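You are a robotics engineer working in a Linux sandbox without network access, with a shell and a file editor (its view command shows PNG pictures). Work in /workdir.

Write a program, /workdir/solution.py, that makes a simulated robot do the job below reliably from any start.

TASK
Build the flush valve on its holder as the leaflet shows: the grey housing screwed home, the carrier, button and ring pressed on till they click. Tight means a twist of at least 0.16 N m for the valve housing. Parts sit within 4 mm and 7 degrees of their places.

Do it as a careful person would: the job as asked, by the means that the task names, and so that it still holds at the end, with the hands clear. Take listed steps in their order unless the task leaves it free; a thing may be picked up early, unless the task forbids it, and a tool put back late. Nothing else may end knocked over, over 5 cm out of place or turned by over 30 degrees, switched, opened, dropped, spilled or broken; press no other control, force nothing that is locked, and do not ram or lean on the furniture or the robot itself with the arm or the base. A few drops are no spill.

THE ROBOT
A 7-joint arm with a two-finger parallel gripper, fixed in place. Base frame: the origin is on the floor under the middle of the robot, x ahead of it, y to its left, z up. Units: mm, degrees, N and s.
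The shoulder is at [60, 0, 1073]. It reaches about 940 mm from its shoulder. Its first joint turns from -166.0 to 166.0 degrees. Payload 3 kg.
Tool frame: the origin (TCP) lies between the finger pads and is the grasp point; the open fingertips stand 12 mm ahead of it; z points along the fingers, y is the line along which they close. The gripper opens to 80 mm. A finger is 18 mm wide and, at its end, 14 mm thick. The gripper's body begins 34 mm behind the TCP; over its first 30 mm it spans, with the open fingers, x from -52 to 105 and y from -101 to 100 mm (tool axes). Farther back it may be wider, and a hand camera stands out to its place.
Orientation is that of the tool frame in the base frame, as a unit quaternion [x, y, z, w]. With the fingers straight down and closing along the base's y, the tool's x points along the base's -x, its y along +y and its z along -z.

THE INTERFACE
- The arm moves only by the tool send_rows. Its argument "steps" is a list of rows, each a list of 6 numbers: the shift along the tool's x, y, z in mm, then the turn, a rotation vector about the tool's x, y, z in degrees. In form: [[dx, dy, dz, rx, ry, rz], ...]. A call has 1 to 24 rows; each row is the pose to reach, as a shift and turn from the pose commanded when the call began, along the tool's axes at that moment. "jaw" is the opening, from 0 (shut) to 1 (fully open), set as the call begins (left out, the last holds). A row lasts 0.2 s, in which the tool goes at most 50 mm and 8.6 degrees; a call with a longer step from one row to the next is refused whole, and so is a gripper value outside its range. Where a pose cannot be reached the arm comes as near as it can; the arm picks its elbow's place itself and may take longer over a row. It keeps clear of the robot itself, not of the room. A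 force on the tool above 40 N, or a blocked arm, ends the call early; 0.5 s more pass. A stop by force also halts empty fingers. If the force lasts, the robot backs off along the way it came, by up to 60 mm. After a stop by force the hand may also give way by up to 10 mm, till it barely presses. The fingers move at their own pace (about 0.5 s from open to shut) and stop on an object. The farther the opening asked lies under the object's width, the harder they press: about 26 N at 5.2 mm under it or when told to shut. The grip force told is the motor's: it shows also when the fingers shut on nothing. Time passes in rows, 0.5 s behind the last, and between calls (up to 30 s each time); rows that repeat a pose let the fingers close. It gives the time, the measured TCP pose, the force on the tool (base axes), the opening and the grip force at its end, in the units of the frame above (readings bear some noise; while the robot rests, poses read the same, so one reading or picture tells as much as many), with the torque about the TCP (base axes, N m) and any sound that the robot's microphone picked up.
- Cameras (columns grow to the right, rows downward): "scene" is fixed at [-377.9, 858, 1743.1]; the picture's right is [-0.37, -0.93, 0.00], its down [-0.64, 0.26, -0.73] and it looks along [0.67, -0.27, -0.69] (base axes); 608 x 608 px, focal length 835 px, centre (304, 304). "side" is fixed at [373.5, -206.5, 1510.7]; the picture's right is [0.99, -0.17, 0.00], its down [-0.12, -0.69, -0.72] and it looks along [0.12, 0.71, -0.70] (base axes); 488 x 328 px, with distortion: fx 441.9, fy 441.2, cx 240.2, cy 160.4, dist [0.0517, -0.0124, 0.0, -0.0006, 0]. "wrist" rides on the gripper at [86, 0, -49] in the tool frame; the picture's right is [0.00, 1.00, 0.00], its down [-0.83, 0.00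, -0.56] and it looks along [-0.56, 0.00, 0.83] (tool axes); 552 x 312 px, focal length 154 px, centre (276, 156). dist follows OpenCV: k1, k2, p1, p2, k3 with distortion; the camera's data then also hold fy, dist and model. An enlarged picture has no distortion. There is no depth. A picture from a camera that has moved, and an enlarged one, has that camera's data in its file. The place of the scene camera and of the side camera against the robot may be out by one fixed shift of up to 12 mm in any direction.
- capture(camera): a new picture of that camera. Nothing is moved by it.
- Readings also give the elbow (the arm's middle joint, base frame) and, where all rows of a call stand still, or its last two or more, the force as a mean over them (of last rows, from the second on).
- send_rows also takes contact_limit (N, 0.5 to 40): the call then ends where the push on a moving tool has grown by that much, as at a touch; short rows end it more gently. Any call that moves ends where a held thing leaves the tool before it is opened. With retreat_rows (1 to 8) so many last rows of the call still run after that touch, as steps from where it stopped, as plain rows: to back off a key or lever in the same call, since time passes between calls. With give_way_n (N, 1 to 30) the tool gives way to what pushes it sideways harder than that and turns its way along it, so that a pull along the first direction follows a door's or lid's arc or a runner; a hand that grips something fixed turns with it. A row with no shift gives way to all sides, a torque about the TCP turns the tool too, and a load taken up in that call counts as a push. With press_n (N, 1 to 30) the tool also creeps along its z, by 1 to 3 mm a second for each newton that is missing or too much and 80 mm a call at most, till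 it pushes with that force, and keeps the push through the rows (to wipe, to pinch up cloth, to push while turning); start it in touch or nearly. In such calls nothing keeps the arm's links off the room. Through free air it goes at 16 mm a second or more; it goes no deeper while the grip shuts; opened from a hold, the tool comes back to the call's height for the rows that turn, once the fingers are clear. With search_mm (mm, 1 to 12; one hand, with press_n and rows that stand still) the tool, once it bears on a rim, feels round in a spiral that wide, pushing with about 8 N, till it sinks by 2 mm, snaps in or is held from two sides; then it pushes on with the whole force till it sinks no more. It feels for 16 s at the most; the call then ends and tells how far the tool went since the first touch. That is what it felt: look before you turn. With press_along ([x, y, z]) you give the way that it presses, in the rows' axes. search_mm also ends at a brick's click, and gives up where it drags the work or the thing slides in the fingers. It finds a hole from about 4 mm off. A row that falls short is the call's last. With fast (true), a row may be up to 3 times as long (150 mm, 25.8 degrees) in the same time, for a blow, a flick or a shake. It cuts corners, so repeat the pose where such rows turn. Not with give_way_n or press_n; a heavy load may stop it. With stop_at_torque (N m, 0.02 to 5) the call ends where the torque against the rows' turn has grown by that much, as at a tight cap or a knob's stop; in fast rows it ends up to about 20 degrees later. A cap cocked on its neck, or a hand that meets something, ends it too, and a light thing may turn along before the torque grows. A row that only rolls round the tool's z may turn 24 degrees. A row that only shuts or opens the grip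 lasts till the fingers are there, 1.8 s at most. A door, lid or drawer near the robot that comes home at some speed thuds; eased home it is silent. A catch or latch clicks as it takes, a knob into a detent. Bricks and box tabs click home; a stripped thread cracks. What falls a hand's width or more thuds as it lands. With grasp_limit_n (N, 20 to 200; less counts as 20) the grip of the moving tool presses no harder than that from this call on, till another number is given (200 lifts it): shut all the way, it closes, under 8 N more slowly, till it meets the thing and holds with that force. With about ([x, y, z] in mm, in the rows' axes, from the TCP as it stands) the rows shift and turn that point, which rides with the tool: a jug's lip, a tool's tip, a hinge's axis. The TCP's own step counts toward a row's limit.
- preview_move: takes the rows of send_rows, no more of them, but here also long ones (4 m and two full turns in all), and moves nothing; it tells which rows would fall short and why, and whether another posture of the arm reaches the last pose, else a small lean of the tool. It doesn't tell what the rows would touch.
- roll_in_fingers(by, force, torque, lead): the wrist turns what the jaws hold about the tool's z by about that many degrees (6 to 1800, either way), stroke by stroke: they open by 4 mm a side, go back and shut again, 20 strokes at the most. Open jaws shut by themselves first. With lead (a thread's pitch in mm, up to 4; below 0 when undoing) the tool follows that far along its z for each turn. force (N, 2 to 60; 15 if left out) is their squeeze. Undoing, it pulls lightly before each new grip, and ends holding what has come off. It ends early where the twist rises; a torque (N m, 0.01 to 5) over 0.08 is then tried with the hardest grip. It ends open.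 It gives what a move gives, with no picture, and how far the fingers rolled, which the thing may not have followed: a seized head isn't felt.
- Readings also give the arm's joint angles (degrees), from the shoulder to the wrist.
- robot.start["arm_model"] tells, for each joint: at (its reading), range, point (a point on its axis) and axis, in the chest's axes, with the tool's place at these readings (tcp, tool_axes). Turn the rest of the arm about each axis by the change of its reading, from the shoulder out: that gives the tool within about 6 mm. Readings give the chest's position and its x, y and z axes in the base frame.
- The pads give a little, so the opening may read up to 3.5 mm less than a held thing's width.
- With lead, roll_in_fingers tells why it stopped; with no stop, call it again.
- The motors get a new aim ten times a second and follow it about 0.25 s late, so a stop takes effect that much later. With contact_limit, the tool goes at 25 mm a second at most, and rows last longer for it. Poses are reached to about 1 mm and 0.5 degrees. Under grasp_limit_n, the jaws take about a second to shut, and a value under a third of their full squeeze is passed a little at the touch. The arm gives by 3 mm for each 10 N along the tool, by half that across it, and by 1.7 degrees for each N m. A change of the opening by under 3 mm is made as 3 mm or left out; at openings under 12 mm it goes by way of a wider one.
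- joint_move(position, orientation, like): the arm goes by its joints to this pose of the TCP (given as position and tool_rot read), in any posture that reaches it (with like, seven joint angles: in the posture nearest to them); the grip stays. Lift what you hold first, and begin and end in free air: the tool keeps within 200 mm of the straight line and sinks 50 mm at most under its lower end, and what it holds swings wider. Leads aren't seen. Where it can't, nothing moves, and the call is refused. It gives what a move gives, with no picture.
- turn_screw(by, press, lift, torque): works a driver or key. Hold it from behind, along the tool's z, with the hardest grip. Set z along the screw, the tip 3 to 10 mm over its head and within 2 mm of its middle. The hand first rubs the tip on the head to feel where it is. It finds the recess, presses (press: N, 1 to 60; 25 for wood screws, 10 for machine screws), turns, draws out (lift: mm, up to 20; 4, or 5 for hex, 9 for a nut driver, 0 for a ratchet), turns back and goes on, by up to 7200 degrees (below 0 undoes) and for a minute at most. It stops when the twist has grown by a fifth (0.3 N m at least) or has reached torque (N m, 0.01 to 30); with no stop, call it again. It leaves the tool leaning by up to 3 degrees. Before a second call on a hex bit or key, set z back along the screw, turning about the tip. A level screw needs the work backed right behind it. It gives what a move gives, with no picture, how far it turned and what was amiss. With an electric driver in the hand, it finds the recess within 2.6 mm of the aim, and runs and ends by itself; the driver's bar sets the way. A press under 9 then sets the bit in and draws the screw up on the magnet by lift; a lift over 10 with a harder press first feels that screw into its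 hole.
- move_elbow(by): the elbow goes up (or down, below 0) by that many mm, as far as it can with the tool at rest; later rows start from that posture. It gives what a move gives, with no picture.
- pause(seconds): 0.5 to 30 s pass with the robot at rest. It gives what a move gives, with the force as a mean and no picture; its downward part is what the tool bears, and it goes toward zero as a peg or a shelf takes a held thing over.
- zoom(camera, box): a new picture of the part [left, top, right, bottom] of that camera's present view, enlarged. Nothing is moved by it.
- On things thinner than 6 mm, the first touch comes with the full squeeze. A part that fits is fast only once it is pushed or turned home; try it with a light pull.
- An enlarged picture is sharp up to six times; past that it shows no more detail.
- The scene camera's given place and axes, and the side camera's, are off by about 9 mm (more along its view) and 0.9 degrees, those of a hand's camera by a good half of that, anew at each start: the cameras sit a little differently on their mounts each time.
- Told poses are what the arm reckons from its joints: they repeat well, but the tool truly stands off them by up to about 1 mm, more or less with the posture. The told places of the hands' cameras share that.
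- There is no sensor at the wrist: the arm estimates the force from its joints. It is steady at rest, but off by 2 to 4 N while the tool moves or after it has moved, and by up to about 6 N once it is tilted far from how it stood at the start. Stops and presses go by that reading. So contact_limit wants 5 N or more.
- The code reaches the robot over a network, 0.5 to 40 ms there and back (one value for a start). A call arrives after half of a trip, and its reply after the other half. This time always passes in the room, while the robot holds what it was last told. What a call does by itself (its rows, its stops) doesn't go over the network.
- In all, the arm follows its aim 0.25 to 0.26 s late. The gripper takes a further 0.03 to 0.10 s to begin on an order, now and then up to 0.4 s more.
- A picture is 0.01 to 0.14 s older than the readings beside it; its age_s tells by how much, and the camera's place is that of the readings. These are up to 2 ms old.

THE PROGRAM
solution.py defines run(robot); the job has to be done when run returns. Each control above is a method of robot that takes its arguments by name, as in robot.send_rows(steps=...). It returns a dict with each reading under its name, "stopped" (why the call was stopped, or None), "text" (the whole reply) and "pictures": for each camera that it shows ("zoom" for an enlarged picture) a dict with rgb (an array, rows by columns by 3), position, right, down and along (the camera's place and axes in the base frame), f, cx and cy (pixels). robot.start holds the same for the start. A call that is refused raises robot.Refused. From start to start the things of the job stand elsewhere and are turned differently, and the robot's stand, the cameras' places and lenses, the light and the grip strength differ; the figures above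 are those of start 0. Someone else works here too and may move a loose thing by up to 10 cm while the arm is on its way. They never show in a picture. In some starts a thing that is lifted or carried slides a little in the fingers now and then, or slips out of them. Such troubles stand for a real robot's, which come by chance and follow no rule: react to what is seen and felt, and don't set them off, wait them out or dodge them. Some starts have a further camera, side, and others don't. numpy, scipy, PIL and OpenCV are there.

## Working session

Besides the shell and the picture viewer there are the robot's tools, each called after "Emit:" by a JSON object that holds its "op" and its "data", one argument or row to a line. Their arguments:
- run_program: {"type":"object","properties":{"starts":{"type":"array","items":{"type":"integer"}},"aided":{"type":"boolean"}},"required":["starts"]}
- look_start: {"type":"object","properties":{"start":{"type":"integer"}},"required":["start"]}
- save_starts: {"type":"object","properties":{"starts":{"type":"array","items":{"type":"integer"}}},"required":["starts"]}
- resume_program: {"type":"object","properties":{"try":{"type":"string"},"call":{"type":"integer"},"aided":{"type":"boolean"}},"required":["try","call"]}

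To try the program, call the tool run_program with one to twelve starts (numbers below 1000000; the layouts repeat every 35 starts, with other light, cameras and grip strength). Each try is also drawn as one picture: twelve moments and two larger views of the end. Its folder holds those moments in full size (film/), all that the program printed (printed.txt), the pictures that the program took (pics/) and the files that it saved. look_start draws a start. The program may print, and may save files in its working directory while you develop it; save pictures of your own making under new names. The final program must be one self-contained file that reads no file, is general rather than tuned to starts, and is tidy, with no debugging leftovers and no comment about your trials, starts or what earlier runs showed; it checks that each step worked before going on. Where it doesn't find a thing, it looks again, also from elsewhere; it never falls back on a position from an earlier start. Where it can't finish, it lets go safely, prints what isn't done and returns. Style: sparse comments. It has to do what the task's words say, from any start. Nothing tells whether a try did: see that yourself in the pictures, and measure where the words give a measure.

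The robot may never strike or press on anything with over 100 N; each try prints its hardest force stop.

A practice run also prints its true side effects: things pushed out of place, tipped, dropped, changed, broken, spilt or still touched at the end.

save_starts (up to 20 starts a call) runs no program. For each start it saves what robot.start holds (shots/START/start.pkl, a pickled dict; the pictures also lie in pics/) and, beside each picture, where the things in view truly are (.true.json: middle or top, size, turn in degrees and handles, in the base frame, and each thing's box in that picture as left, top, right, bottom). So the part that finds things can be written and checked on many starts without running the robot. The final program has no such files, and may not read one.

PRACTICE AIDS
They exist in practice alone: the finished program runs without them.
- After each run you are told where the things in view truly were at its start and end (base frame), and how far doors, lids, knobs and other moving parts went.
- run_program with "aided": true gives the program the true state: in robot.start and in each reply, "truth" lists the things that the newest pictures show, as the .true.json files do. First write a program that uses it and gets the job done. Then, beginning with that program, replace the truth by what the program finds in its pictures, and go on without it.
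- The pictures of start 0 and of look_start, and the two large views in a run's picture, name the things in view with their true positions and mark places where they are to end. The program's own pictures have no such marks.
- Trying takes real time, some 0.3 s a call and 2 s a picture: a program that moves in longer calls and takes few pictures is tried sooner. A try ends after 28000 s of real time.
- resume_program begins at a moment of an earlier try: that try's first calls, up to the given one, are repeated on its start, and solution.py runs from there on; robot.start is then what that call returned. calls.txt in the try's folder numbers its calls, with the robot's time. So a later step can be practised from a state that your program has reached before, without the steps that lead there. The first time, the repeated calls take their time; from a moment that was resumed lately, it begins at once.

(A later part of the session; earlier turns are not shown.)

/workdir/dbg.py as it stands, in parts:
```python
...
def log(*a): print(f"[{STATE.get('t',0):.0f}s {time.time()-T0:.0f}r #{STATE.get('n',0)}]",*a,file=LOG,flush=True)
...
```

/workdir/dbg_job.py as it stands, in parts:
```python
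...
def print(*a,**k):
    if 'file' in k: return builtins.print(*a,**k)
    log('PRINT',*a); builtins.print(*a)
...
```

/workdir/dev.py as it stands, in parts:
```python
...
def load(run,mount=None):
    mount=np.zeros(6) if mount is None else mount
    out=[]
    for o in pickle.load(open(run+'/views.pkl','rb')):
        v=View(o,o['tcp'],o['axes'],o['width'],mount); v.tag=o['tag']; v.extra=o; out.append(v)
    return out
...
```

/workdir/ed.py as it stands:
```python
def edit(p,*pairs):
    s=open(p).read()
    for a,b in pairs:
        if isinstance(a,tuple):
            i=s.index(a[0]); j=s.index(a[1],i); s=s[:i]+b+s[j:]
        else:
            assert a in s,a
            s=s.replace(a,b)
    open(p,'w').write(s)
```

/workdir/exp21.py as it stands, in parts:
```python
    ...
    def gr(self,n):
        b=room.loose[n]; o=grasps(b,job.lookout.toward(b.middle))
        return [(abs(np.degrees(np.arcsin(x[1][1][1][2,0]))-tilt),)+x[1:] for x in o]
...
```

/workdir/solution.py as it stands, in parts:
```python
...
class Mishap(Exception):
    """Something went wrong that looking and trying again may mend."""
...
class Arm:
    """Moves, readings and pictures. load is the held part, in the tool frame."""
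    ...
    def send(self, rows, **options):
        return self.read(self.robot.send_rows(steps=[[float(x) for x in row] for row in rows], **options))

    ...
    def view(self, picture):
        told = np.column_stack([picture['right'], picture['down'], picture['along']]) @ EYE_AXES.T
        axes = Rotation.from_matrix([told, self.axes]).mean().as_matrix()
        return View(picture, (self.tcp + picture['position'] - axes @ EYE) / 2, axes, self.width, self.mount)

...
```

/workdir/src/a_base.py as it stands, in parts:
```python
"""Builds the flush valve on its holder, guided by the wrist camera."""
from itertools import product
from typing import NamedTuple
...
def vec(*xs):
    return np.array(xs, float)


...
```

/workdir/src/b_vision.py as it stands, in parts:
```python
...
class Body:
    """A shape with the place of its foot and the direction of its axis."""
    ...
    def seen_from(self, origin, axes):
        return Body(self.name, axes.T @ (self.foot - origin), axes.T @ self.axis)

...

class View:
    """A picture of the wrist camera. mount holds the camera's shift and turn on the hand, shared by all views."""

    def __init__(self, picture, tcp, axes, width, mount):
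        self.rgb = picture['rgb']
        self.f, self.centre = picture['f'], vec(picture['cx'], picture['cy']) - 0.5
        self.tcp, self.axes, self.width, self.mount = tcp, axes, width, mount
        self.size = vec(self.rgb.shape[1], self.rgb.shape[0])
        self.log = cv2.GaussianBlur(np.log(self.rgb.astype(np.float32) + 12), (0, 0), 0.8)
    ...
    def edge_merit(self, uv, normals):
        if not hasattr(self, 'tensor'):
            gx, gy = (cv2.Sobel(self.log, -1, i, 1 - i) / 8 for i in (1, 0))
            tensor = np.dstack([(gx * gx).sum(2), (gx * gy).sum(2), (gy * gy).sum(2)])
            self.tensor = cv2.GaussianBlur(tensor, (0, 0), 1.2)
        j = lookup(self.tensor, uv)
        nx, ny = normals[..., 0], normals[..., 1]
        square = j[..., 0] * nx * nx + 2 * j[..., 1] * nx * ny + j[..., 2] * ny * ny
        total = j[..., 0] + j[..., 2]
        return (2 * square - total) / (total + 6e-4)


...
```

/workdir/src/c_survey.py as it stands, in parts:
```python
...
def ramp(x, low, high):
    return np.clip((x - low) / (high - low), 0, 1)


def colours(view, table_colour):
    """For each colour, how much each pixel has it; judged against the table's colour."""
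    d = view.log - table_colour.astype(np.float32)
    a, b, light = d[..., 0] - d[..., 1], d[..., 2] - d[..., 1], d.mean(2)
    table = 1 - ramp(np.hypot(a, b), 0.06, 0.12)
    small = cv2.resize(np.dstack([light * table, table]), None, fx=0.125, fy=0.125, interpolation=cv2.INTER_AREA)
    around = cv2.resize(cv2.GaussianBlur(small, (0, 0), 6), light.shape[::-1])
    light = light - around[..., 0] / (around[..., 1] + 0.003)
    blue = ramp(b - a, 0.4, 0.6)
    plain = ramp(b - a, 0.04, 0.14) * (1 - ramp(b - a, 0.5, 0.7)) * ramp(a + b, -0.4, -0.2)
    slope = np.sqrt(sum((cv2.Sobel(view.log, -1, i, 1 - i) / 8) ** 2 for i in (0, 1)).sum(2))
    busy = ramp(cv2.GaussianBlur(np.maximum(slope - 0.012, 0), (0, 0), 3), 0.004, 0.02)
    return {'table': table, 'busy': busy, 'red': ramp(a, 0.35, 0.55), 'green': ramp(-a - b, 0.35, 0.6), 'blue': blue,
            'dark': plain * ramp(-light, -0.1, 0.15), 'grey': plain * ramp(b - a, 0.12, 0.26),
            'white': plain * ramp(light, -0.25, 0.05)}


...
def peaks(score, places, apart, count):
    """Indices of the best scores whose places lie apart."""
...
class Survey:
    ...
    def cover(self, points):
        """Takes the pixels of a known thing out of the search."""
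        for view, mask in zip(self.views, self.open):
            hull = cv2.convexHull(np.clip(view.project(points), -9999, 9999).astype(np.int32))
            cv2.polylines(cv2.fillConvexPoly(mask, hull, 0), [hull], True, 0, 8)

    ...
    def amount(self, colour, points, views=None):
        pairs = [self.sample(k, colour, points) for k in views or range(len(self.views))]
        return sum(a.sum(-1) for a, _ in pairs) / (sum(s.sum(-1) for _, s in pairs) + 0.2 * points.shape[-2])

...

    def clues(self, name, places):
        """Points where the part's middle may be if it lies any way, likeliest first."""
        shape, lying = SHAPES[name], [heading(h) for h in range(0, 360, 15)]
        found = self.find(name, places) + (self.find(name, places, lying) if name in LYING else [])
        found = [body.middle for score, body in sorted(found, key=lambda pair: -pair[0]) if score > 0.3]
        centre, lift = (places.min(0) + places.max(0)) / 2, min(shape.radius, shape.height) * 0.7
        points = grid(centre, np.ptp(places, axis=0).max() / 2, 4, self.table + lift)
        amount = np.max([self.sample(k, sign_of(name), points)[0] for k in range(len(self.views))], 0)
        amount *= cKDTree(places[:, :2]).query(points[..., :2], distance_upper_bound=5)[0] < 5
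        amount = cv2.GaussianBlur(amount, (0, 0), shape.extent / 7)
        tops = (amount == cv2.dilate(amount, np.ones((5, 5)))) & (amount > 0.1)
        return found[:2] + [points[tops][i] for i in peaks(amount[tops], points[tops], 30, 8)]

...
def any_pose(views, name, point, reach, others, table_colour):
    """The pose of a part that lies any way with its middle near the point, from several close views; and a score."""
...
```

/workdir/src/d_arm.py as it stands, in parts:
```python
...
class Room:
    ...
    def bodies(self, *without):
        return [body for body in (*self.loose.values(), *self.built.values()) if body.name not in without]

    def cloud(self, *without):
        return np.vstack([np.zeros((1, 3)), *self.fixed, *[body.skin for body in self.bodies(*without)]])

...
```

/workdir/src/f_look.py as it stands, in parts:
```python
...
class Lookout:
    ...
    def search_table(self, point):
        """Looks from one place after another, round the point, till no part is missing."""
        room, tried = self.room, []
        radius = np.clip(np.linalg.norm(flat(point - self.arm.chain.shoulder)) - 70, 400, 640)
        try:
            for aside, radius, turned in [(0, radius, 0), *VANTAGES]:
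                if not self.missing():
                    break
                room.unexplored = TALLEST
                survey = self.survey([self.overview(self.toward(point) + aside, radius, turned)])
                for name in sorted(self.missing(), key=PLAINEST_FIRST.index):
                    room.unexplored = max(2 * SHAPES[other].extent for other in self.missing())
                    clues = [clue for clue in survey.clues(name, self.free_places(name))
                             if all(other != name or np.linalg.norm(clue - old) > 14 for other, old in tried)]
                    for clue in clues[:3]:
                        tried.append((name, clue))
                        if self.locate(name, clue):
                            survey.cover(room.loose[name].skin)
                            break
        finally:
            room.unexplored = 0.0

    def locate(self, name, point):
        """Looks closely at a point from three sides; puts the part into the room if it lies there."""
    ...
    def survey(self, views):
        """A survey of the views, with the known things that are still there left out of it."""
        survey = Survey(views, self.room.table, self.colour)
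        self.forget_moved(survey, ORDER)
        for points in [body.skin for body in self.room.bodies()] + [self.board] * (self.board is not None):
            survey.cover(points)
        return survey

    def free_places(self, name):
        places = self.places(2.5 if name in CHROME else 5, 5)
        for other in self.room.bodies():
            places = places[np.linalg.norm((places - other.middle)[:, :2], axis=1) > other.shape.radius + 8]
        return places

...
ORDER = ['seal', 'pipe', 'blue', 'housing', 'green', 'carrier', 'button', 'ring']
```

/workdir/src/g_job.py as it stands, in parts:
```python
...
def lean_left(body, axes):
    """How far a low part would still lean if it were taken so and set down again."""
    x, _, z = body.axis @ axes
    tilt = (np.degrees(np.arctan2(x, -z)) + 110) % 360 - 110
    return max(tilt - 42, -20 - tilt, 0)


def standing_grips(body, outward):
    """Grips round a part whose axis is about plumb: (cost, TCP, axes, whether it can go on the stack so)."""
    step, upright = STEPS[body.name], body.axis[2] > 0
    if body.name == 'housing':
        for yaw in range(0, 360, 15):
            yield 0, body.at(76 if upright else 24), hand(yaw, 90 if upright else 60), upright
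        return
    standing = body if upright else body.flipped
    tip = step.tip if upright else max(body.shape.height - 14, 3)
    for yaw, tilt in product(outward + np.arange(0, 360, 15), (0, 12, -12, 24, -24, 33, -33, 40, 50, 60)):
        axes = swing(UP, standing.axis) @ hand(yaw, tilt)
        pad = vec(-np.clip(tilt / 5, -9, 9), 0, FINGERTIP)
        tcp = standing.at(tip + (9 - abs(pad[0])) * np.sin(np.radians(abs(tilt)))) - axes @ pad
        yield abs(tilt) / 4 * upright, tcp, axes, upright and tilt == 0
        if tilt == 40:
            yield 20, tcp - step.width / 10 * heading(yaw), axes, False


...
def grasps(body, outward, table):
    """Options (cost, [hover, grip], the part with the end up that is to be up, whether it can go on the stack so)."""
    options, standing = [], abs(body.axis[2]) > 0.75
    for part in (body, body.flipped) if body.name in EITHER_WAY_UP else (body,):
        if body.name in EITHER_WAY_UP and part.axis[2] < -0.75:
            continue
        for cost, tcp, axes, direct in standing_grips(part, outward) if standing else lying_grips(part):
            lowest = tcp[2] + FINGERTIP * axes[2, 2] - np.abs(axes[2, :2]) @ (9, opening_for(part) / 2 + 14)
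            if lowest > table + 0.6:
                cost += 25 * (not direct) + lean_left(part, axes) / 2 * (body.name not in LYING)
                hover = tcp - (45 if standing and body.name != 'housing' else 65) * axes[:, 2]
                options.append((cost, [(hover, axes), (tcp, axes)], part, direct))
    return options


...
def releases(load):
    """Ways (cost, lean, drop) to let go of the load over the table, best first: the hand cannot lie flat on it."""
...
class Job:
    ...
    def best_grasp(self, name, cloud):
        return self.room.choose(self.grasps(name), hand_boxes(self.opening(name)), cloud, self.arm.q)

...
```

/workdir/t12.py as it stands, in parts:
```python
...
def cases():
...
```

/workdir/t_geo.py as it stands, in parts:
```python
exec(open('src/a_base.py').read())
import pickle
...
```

```bash
cd /workdir && cat t11.py | head -30; cat > t16.py <<'E'
from t12 import *
import time
start=pickle.load(open('shots/0/start.pkl','rb'))
class R: pass
r=R(); r.start=start
for n,name,t,p,L in cases():
    j=Job(r); room=j.room; lo=j.lookout; e=p.extra
    room.table=e['table']; lo.colour=e['colour']; lo.outline=e['outline']; lo.board=e['board']; room.fixed=[e['board']]; room.unexplored=0
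    for k,b in e['known'].items(): (room.built if k=='base' else room.loose)[k]=Body(k,*b)
    c=vec(*t['centre']); t0=time.time()
    cl=lo.survey([p]).clues(name,lo.free_places(name))
    d=[round(float(np.linalg.norm(x-c))) for x in cl]
    print(n,name,t['tilt'],d,'%.1fs'%(time.time()-t0),end=' ')
    if L:
        sc,b=any_pose(L,name,c,14,room.bodies(),lo.colour); room.loose[name]=b; t0=time.time()
        g=j.best_grasp(name,room.cloud(name))
        if g:
            cost,(h,gr),part,direct=g[0]; load=part.seen_from(*gr)
            print('cost %.0f'%cost,'tilt %.0f'%np.degrees(np.arcsin(gr[1][2,0])),direct,np.round(releases(load)[:9:2]).tolist(),'%.1fs'%(time.time()-t0),end='')
    print(flush=True)
E
python3 t16.py
```

```text
from dev import *
def setup(n):
    s=pickle.load(open(f'shots/{n}/start.pkl','rb')); chain=Chain(s); room=Room(chain); r=pickle.load(open(f'v/room{n}.pkl','rb'))
    room.fixed=r['fixed']; room.loose=true_parts(n); room.unexplored=0.; room.table=740.; room.loose['housing'].foot[2]=769
    room.built['base']=Body('base',vec(*r['base'][:2],758)); return s,chain,room
if __name__=='__main__':
  s,chain,room=setup(7); b=room.loose['ring']; az=bearing(b.middle-chain.shoulder)
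  print(chain.low,chain.high)
  for tilt in (30,37,45,52,60,70):
    for sgn in (1,-1):
      best=None
      for r in np.arange(820,960,3):
        foot=flat(chain.shoulder)+r*heading(az)+740*UP; t=tilt*sgn; R=hand(az+(180 if sgn<0 else 0),t)
        pad=vec(-np.clip(t/5,-9,9),0,12); tcp=foot+UP*(3+(9-abs(pad[0]))*np.sin(np.radians(tilt)))-R@pad
        q=chain.seeds(tcp); q,ok=chain.solve(np.tile(tcp,(len(q),1)),np.tile(R,(len(q),1,1)),q,rounds=80)
        g=room.arm_gaps(q,np.zeros((1,3))); good=ok&(g>0)
        if good.any():
            i=np.argmax(np.where(good,q[:,3],-1)); 
            if q[i,3]>=30: r30=r
            best=(r,q[i].round(),round(g[i]),round(room.hand_gaps(tcp[None],R[None],hand_boxes(74),np.zeros((1,3)))[0]))
      print(tilt,sgn,r30,best)
35 ring 180 [5, 149, 483, 349, 228, 227, 299, 298] 0.4s cost 88 tilt -12 False [[49.0, 80.0, 39.0], [50.0, 90.0, 26.0], [52.0, 75.0, 57.0], [54.0, 105.0, 9.0], [56.0, 115.0, 0.0]] 0.4s
35 button 180 [192, 356, 5, 350, 453, 382, 486, 461] 0.4s cost 88 tilt -12 False [[53.0, 80.0, 52.0], [55.0, 90.0, 40.0], [56.0, 95.0, 34.0], [58.0, 105.0, 23.0], [60.0, 115.0, 11.0]] 0.4s
35 carrier 180 [5, 11, 4, 204, 131, 310] 0.4s cost 82 tilt -24 False [[42.0, 70.0, 38.0], [44.0, 80.0, 27.0], [46.0, 65.0, 57.0], [47.0, 95.0, 7.0], [50.0, 105.0, 0.0]] 0.2s
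35 green 90 [13, 8] 0.4s cost 43 tilt -12 False [[5.0, 25.0, 8.0], [7.0, 20.0, 14.0], [8.0, 35.0, 0.0], [11.0, 5.0, 32.0], [13.0, 0.0, 38.0]] 0.9s
36 ring 0 [1, 9, 4, 456, 216, 205, 295, 62, 377, 199] 0.7s cost 0 tilt 0 True [[0.0, 0.0, 0.0], [0.0, 5.0, 0.0], [1.0, 10.0, 0.0], [2.0, 15.0, 0.0], [2.0, 20.0, 0.0]] 0.2s
36 button 0 [1, 379, 338, 178, 3, 369, 275, 247, 482] 0.5s cost 0 tilt 0 True [[0.0, 0.0, 0.0], [0.0, 5.0, 0.0], [1.0, 10.0, 0.0], [2.0, 15.0, 0.0], [2.0, 20.0, 0.0]] 0.2s
36 carrier 0 [1, 7, 5, 367, 374, 181] 0.4s cost 0 tilt 0 True [[0.0, 0.0, 0.0], [0.0, 5.0, 0.0], [1.0, 10.0, 0.0], [2.0, 15.0, 0.0], [2.0, 20.0, 0.0]] 0.2s
36 seal 90 [22, 21, 24] 0.4s 
36 pipe 93 [4, 5, 4] 1.2s cost 25 tilt 0 False [[0.0, 0.0, 0.0]] 0.3s
37 ring 180 [8, 664, 131, 704, 136, 637, 655, 264] 0.4s cost 88 tilt -12 False [[49.0, 80.0, 39.0], [50.0, 90.0, 26.0], [52.0, 75.0, 57.0], [54.0, 105.0, 9.0], [56.0, 115.0, 0.0]] 0.3s
37 button 0 [20, 75, 22, 61, 684, 127, 70, 694, 637] 0.5s cost 33 tilt 33 False [[0.0, 0.0, 0.0], [0.0, 5.0, 0.0], [1.0, 10.0, 0.0], [2.0, 20.0, 0.0], [2.0, 25.0, 0.0]] 0.3s
37 carrier 151 [15, 19, 647, 15, 625, 127, 144, 345, 465, 609] 0.4s cost 78 tilt -7 False [[39.0, 60.0, 45.0], [40.0, 70.0, 31.0], [42.0, 80.0, 18.0], [42.0, 85.0, 12.0], [44.0, 95.0, 0.0]] 0.3s
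37 blue 180 [1, 10, 6] 0.5s cost 0 tilt -0 True [[0.0, 0.0, 0.0], [0.0, 5.0, 0.0], [1.0, 10.0, 0.0], [2.0, 15.0, 0.0], [2.0, 20.0, 0.0]] 0.2s
38 button 90 [125, 278, 306, 6, 201, 339, 316, 361] 0.4s cost 45 tilt -12 False [[7.0, 25.0, 12.0], [8.0, 20.0, 18.0], [10.0, 15.0, 24.0], [12.0, 40.0, 0.0], [14.0, 0.0, 41.0]] 0.2s
38 carrier 148 [4, 6, 121, 3, 509, 178, 230, 501, 118] 0.4s cost 78 tilt -5 False [[39.0, 60.0, 45.0], [40.0, 70.0, 31.0], [42.0, 80.0, 18.0], [42.0, 85.0, 12.0], [44.0, 95.0, 0.0]] 0.2s
38 pipe 93 [5, 7, 18, 243] 1.2s cost 25 tilt 0 False [[0.0, 0.0, 0.0]] 0.3s
```

```bash
cd /workdir && python3 - <<'E'
from ed import edit
edit('src/c_survey.py',
(('''    slope = np.sqrt(sum((cv2.Sobel''','''    return {'table': table,'''),''),
("'busy': busy,","'busy': busy(view),"),
('''def colours(view''','''def busy(view):
    """How far the picture has edges of all directions round each pixel, as the bare table and its rim have not."""
    tensor = edge_tensor(view.log)
    slope = np.sqrt(tensor[..., :1] + tensor[..., 2:]) + 1e-6
    xx, xy, yy = cv2.split(cv2.GaussianBlur(tensor / slope ** 2 * ramp(slope, 0.015, 0.04), (0, 0), 5))
    return ramp((xx + yy) / 2 - np.hypot((xx - yy) / 2, xy), 0.03, 0.2)


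def colours(view'''),
('''    def clues(self, name, places):
        """Points where the part's middle may be if it lies any way, likeliest first."""''','''    def clues(self, name, places, lost_at):
        """Points where the part's middle may be if it lies any way, likeliest first."""'''),
('''        return found[:2] + [points[tops][i] for i in peaks(amount[tops], points[tops], 30, 8)]''',
'''        merit = amount[tops] / (1 + np.linalg.norm((points[tops] - lost_at)[:, :2], axis=1) / 400)
        return found[:2] + [points[tops][i] for i in peaks(merit, points[tops], 30, 8)]'''))
edit('src/b_vision.py',
('''            gx, gy = (cv2.Sobel(self.log, -1, i, 1 - i) / 8 for i in (1, 0))
            tensor = np.dstack([(gx * gx).sum(2), (gx * gy).sum(2), (gy * gy).sum(2)])
            self.tensor = cv2.GaussianBlur(tensor, (0, 0), 1.2)
''','''            self.tensor = cv2.GaussianBlur(edge_tensor(self.log), (0, 0), 1.2)
'''),
('''class View:''','''def edge_tensor(image):
    gx, gy = (cv2.Sobel(image, -1, i, 1 - i) / 8 for i in (1, 0))
    return np.dstack([(gx * gx).sum(2), (gx * gy).sum(2), (gy * gy).sum(2)])


class View:'''))
edit('src/f_look.py',
(('''                    clues = [clue for''','''        finally:'''),'''                    clues = (clue for clue in survey.clues(name, self.free_places(name), point)
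                             if all(other != name or np.linalg.norm(clue - old) > 14 for other, old in tried))
                    for clue in islice(clues, 4):
                        tried.append((name, clue))
                        if self.locate(name, clue):
                            survey.cover(room.loose[name].skin)
                            break
'''))
edit('src/a_base.py',("import product","import islice, product"))
edit('src/g_job.py',("max(body.shape.height - 14, 3)","body.shape.height - 7"),
("(0, 12, -12, 24, -24, 33, -33, 40, 50, 60)","(0, 12, -12, -18, 24, -24, 33, -33, 40, 50, 60)"),
("lean_left(part, axes) / 2 *","lean_left(part, axes) *"))
edit('t16.py',("lo.free_places(name))","lo.free_places(name),c+vec(80,60,0))"))
E
python3 t16.py
cat > dbg_drop.py <<'E'

import zlib
_follow=Arm.follow; DROP={}
def follow(self,poses,**o):
    if 'rng' not in DROP:
        rng=DROP['rng']=np.random.default_rng(zlib.crc32(self.robot.start['pictures']['wrist']['rgb'].tobytes()))
        DROP['todo']={str(n):rng.uniform(60,520) for n in rng.choice(ORDER,NDROP,replace=False)}; log('drops planned',DROP['todo'])
    if self.load is not None and self.load.name in DROP['todo'] and not o:
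        n=self.load.name; p=self.tcp
        for i,(q,_) in enumerate(poses):
            DROP['todo'][n]-=np.linalg.norm(q-p); p=q
            if DROP['todo'][n]<0:
                del DROP['todo'][n]
                if i: _follow(self,poses[:i])
                log('INDUCED DROP',n,self.tcp); builtins.print('induced drop',n)
                rows=[[*self.axes.T@(q-self.tcp),*Rotation.from_matrix(self.axes.T@r).as_rotvec(degrees=True)] for q,r in poses[i:i+2]]
                self.robot.send_rows(steps=[[float(x) for x in r] for r in rows],jaw=min(1.0,(self.width+12)/80))
                self.send([[0]*6]*4,jaw=0.0)
                raise Mishap('induced drop did not show')
    return _follow(self,poses,**o)
Arm.follow=follow
E
cat > mk.sh <<'E'
#!/bin/bash
if [ "$1" = final ]; then cat src/[a-g]_*.py > solution.py
elif [ "$1" = dev ]; then cat src/[a-g]_*.py dbg.py dbg_job.py > solution.py
elif [ "$1" = drop ]; then (cat src/[a-g]_*.py dbg.py dbg_job.py; echo "NDROP=$2"; cat dbg_drop.py) > solution.py
else cat src/[a-g]_*.py dbg.py dbg_job.py $1 > solution.py; fi
python3 -m py_compile solution.py; python3 -m pyflakes solution.py 2>/dev/null | grep -v redefinition
E
./mk.sh drop 3
```

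```text
35 ring 180 [5, 145, 300, 183, 376, 221, 298, 463] 0.5s cost 145 tilt -18 False [[45.0, 75.0, 37.0], [47.0, 85.0, 26.0], [48.0, 90.0, 21.0], [50.0, 100.0, 9.0], [54.0, 110.0, 0.0]] 0.4s
35 button 180 [5, 209, 350, 202, 387, 348, 400, 577] 0.5s cost 145 tilt -18 False [[49.0, 75.0, 50.0], [52.0, 85.0, 39.0], [53.0, 90.0, 35.0], [55.0, 100.0, 22.0], [56.0, 110.0, 8.0]] 0.4s
35 carrier 180 [5, 11, 4, 131, 204, 310] 0.5s cost 139 tilt -24 False [[43.0, 70.0, 41.0], [45.0, 80.0, 28.0], [46.0, 90.0, 14.0], [47.0, 95.0, 7.0], [50.0, 105.0, 0.0]] 0.3s
35 green 90 [13, 8] 0.5s cost 61 tilt -12 False [[5.0, 25.0, 8.0], [7.0, 20.0, 14.0], [8.0, 35.0, 0.0], [11.0, 5.0, 32.0], [13.0, 0.0, 38.0]] 0.9s
36 ring 0 [1, 9, 4, 212, 200, 299, 263, 336, 461, 417] 0.8s cost 0 tilt 0 True [[0.0, 0.0, 0.0], [0.0, 5.0, 0.0], [1.0, 10.0, 0.0], [2.0, 15.0, 0.0], [2.0, 20.0, 0.0]] 0.2s
36 button 0 [1, 3, 177, 338, 374, 311, 278, 250, 416] 0.6s cost 0 tilt 0 True [[0.0, 0.0, 0.0], [0.0, 5.0, 0.0], [1.0, 10.0, 0.0], [2.0, 15.0, 0.0], [2.0, 20.0, 0.0]] 0.2s
36 carrier 0 [1, 7, 5, 367, 374, 181] 0.5s cost 0 tilt 0 True [[0.0, 0.0, 0.0], [0.0, 5.0, 0.0], [1.0, 10.0, 0.0], [2.0, 15.0, 0.0], [2.0, 20.0, 0.0]] 0.2s
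36 seal 90 [22, 21, 24] 0.5s 
36 pipe 93 [4, 5, 4] 1.3s cost 25 tilt 0 False [[0.0, 0.0, 0.0]] 0.3s
37 ring 180 [3, 140, 135, 206, 639, 259, 194, 91] 0.5s cost 145 tilt -18 False [[45.0, 75.0, 37.0], [47.0, 85.0, 26.0], [48.0, 90.0, 21.0], [50.0, 100.0, 9.0], [54.0, 110.0, 0.0]] 0.3s
37 button 0 [20, 86, 21, 65, 131, 256, 218, 110, 99] 0.6s cost 30 tilt -18 False [[0.0, 0.0, 0.0], [0.0, 5.0, 0.0], [2.0, -15.0, 0.0], [2.0, -25.0, 0.0], [6.0, -30.0, 0.0]] 0.3s
37 carrier 151 [15, 19, 15, 647, 625, 127, 144, 345, 465, 609] 0.5s cost 130 tilt -10 False [[40.0, 60.0, 49.0], [41.0, 70.0, 34.0], [42.0, 80.0, 20.0], [43.0, 55.0, 67.0], [44.0, 95.0, 0.0]] 0.3s
37 blue 180 [1, 10, 6] 0.6s cost 0 tilt -0 True [[0.0, 0.0, 0.0], [0.0, 5.0, 0.0], [1.0, 10.0, 0.0], [2.0, 15.0, 0.0], [2.0, 20.0, 0.0]] 0.3s
38 button 90 [4, 128, 276, 143, 148, 308, 307, 214] 0.5s cost 62 tilt -12 False [[7.0, 25.0, 12.0], [8.0, 20.0, 18.0], [10.0, 15.0, 24.0], [12.0, 40.0, 0.0], [14.0, 0.0, 41.0]] 0.2s
38 carrier 148 [4, 6, 3, 121, 178, 509, 230, 501, 118] 0.5s cost 130 tilt -5 False [[40.0, 60.0, 49.0], [41.0, 70.0, 34.0], [42.0, 80.0, 20.0], [43.0, 55.0, 67.0], [44.0, 95.0, 0.0]] 0.3s
38 pipe 93 [5, 7, 18, 243] 1.4s cost 25 tilt 0 False [[0.0, 0.0, 0.0]] 0.3s
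```

```bash
cd /workdir && ls && wc -l src/*.py solution.py && cat mk.sh && ls runs | tail -20
```

```text
__pycache__
dbg.py
dbg_drop.py
dbg_job.py
dev.py
ed.py
exp1.py
exp10.py
exp11.py
exp12.py
exp2.py
exp20.py
exp21.py
exp3.py
exp4.py
exp5.py
exp6.py
exp7.py
exp8.py
exp9.py
exp_common.py
lib0.py
mk.sh
mont.py
pics
runs
shots
showv.py
solution.py
src
src_020
start0
t1.py
t10.py
t11.py
t12.py
t13.py
t14.py
t15.py
t16.py
t2.py
t3.py
t4.py
t5.py
t6.py
t7.py
t8.py
t9.py
t_cal0.py
t_geo.py
truth20.pkl
v
    62 src/a_base.py
   291 src/b_vision.py
    36 src/c_parts.py
   268 src/c_survey.py
   144 src/d_arm.py
   179 src/e_hand.py
   228 src/f_look.py
   515 src/g_job.py
  1826 solution.py
  3549 total
#!/bin/bash
if [ "$1" = final ]; then cat src/[a-g]_*.py > solution.py
elif [ "$1" = dev ]; then cat src/[a-g]_*.py dbg.py dbg_job.py > solution.py
elif [ "$1" = drop ]; then (cat src/[a-g]_*.py dbg.py dbg_job.py; echo "NDROP=$2"; cat dbg_drop.py) > solution.py
else cat src/[a-g]_*.py dbg.py dbg_job.py $1 > solution.py; fi
python3 -m py_compile solution.py; python3 -m pyflakes solution.py 2>/dev/null | grep -v redefinition
016_start12
016_start13
016_start14
016_start15
016_start16
016_start17
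016_start18
016_start19
017_start0
018_start0
019_start0
020_start1
020_start2
020_start3
020_start4
021_start4
022_start35
022_start36
022_start37
022_start38
```

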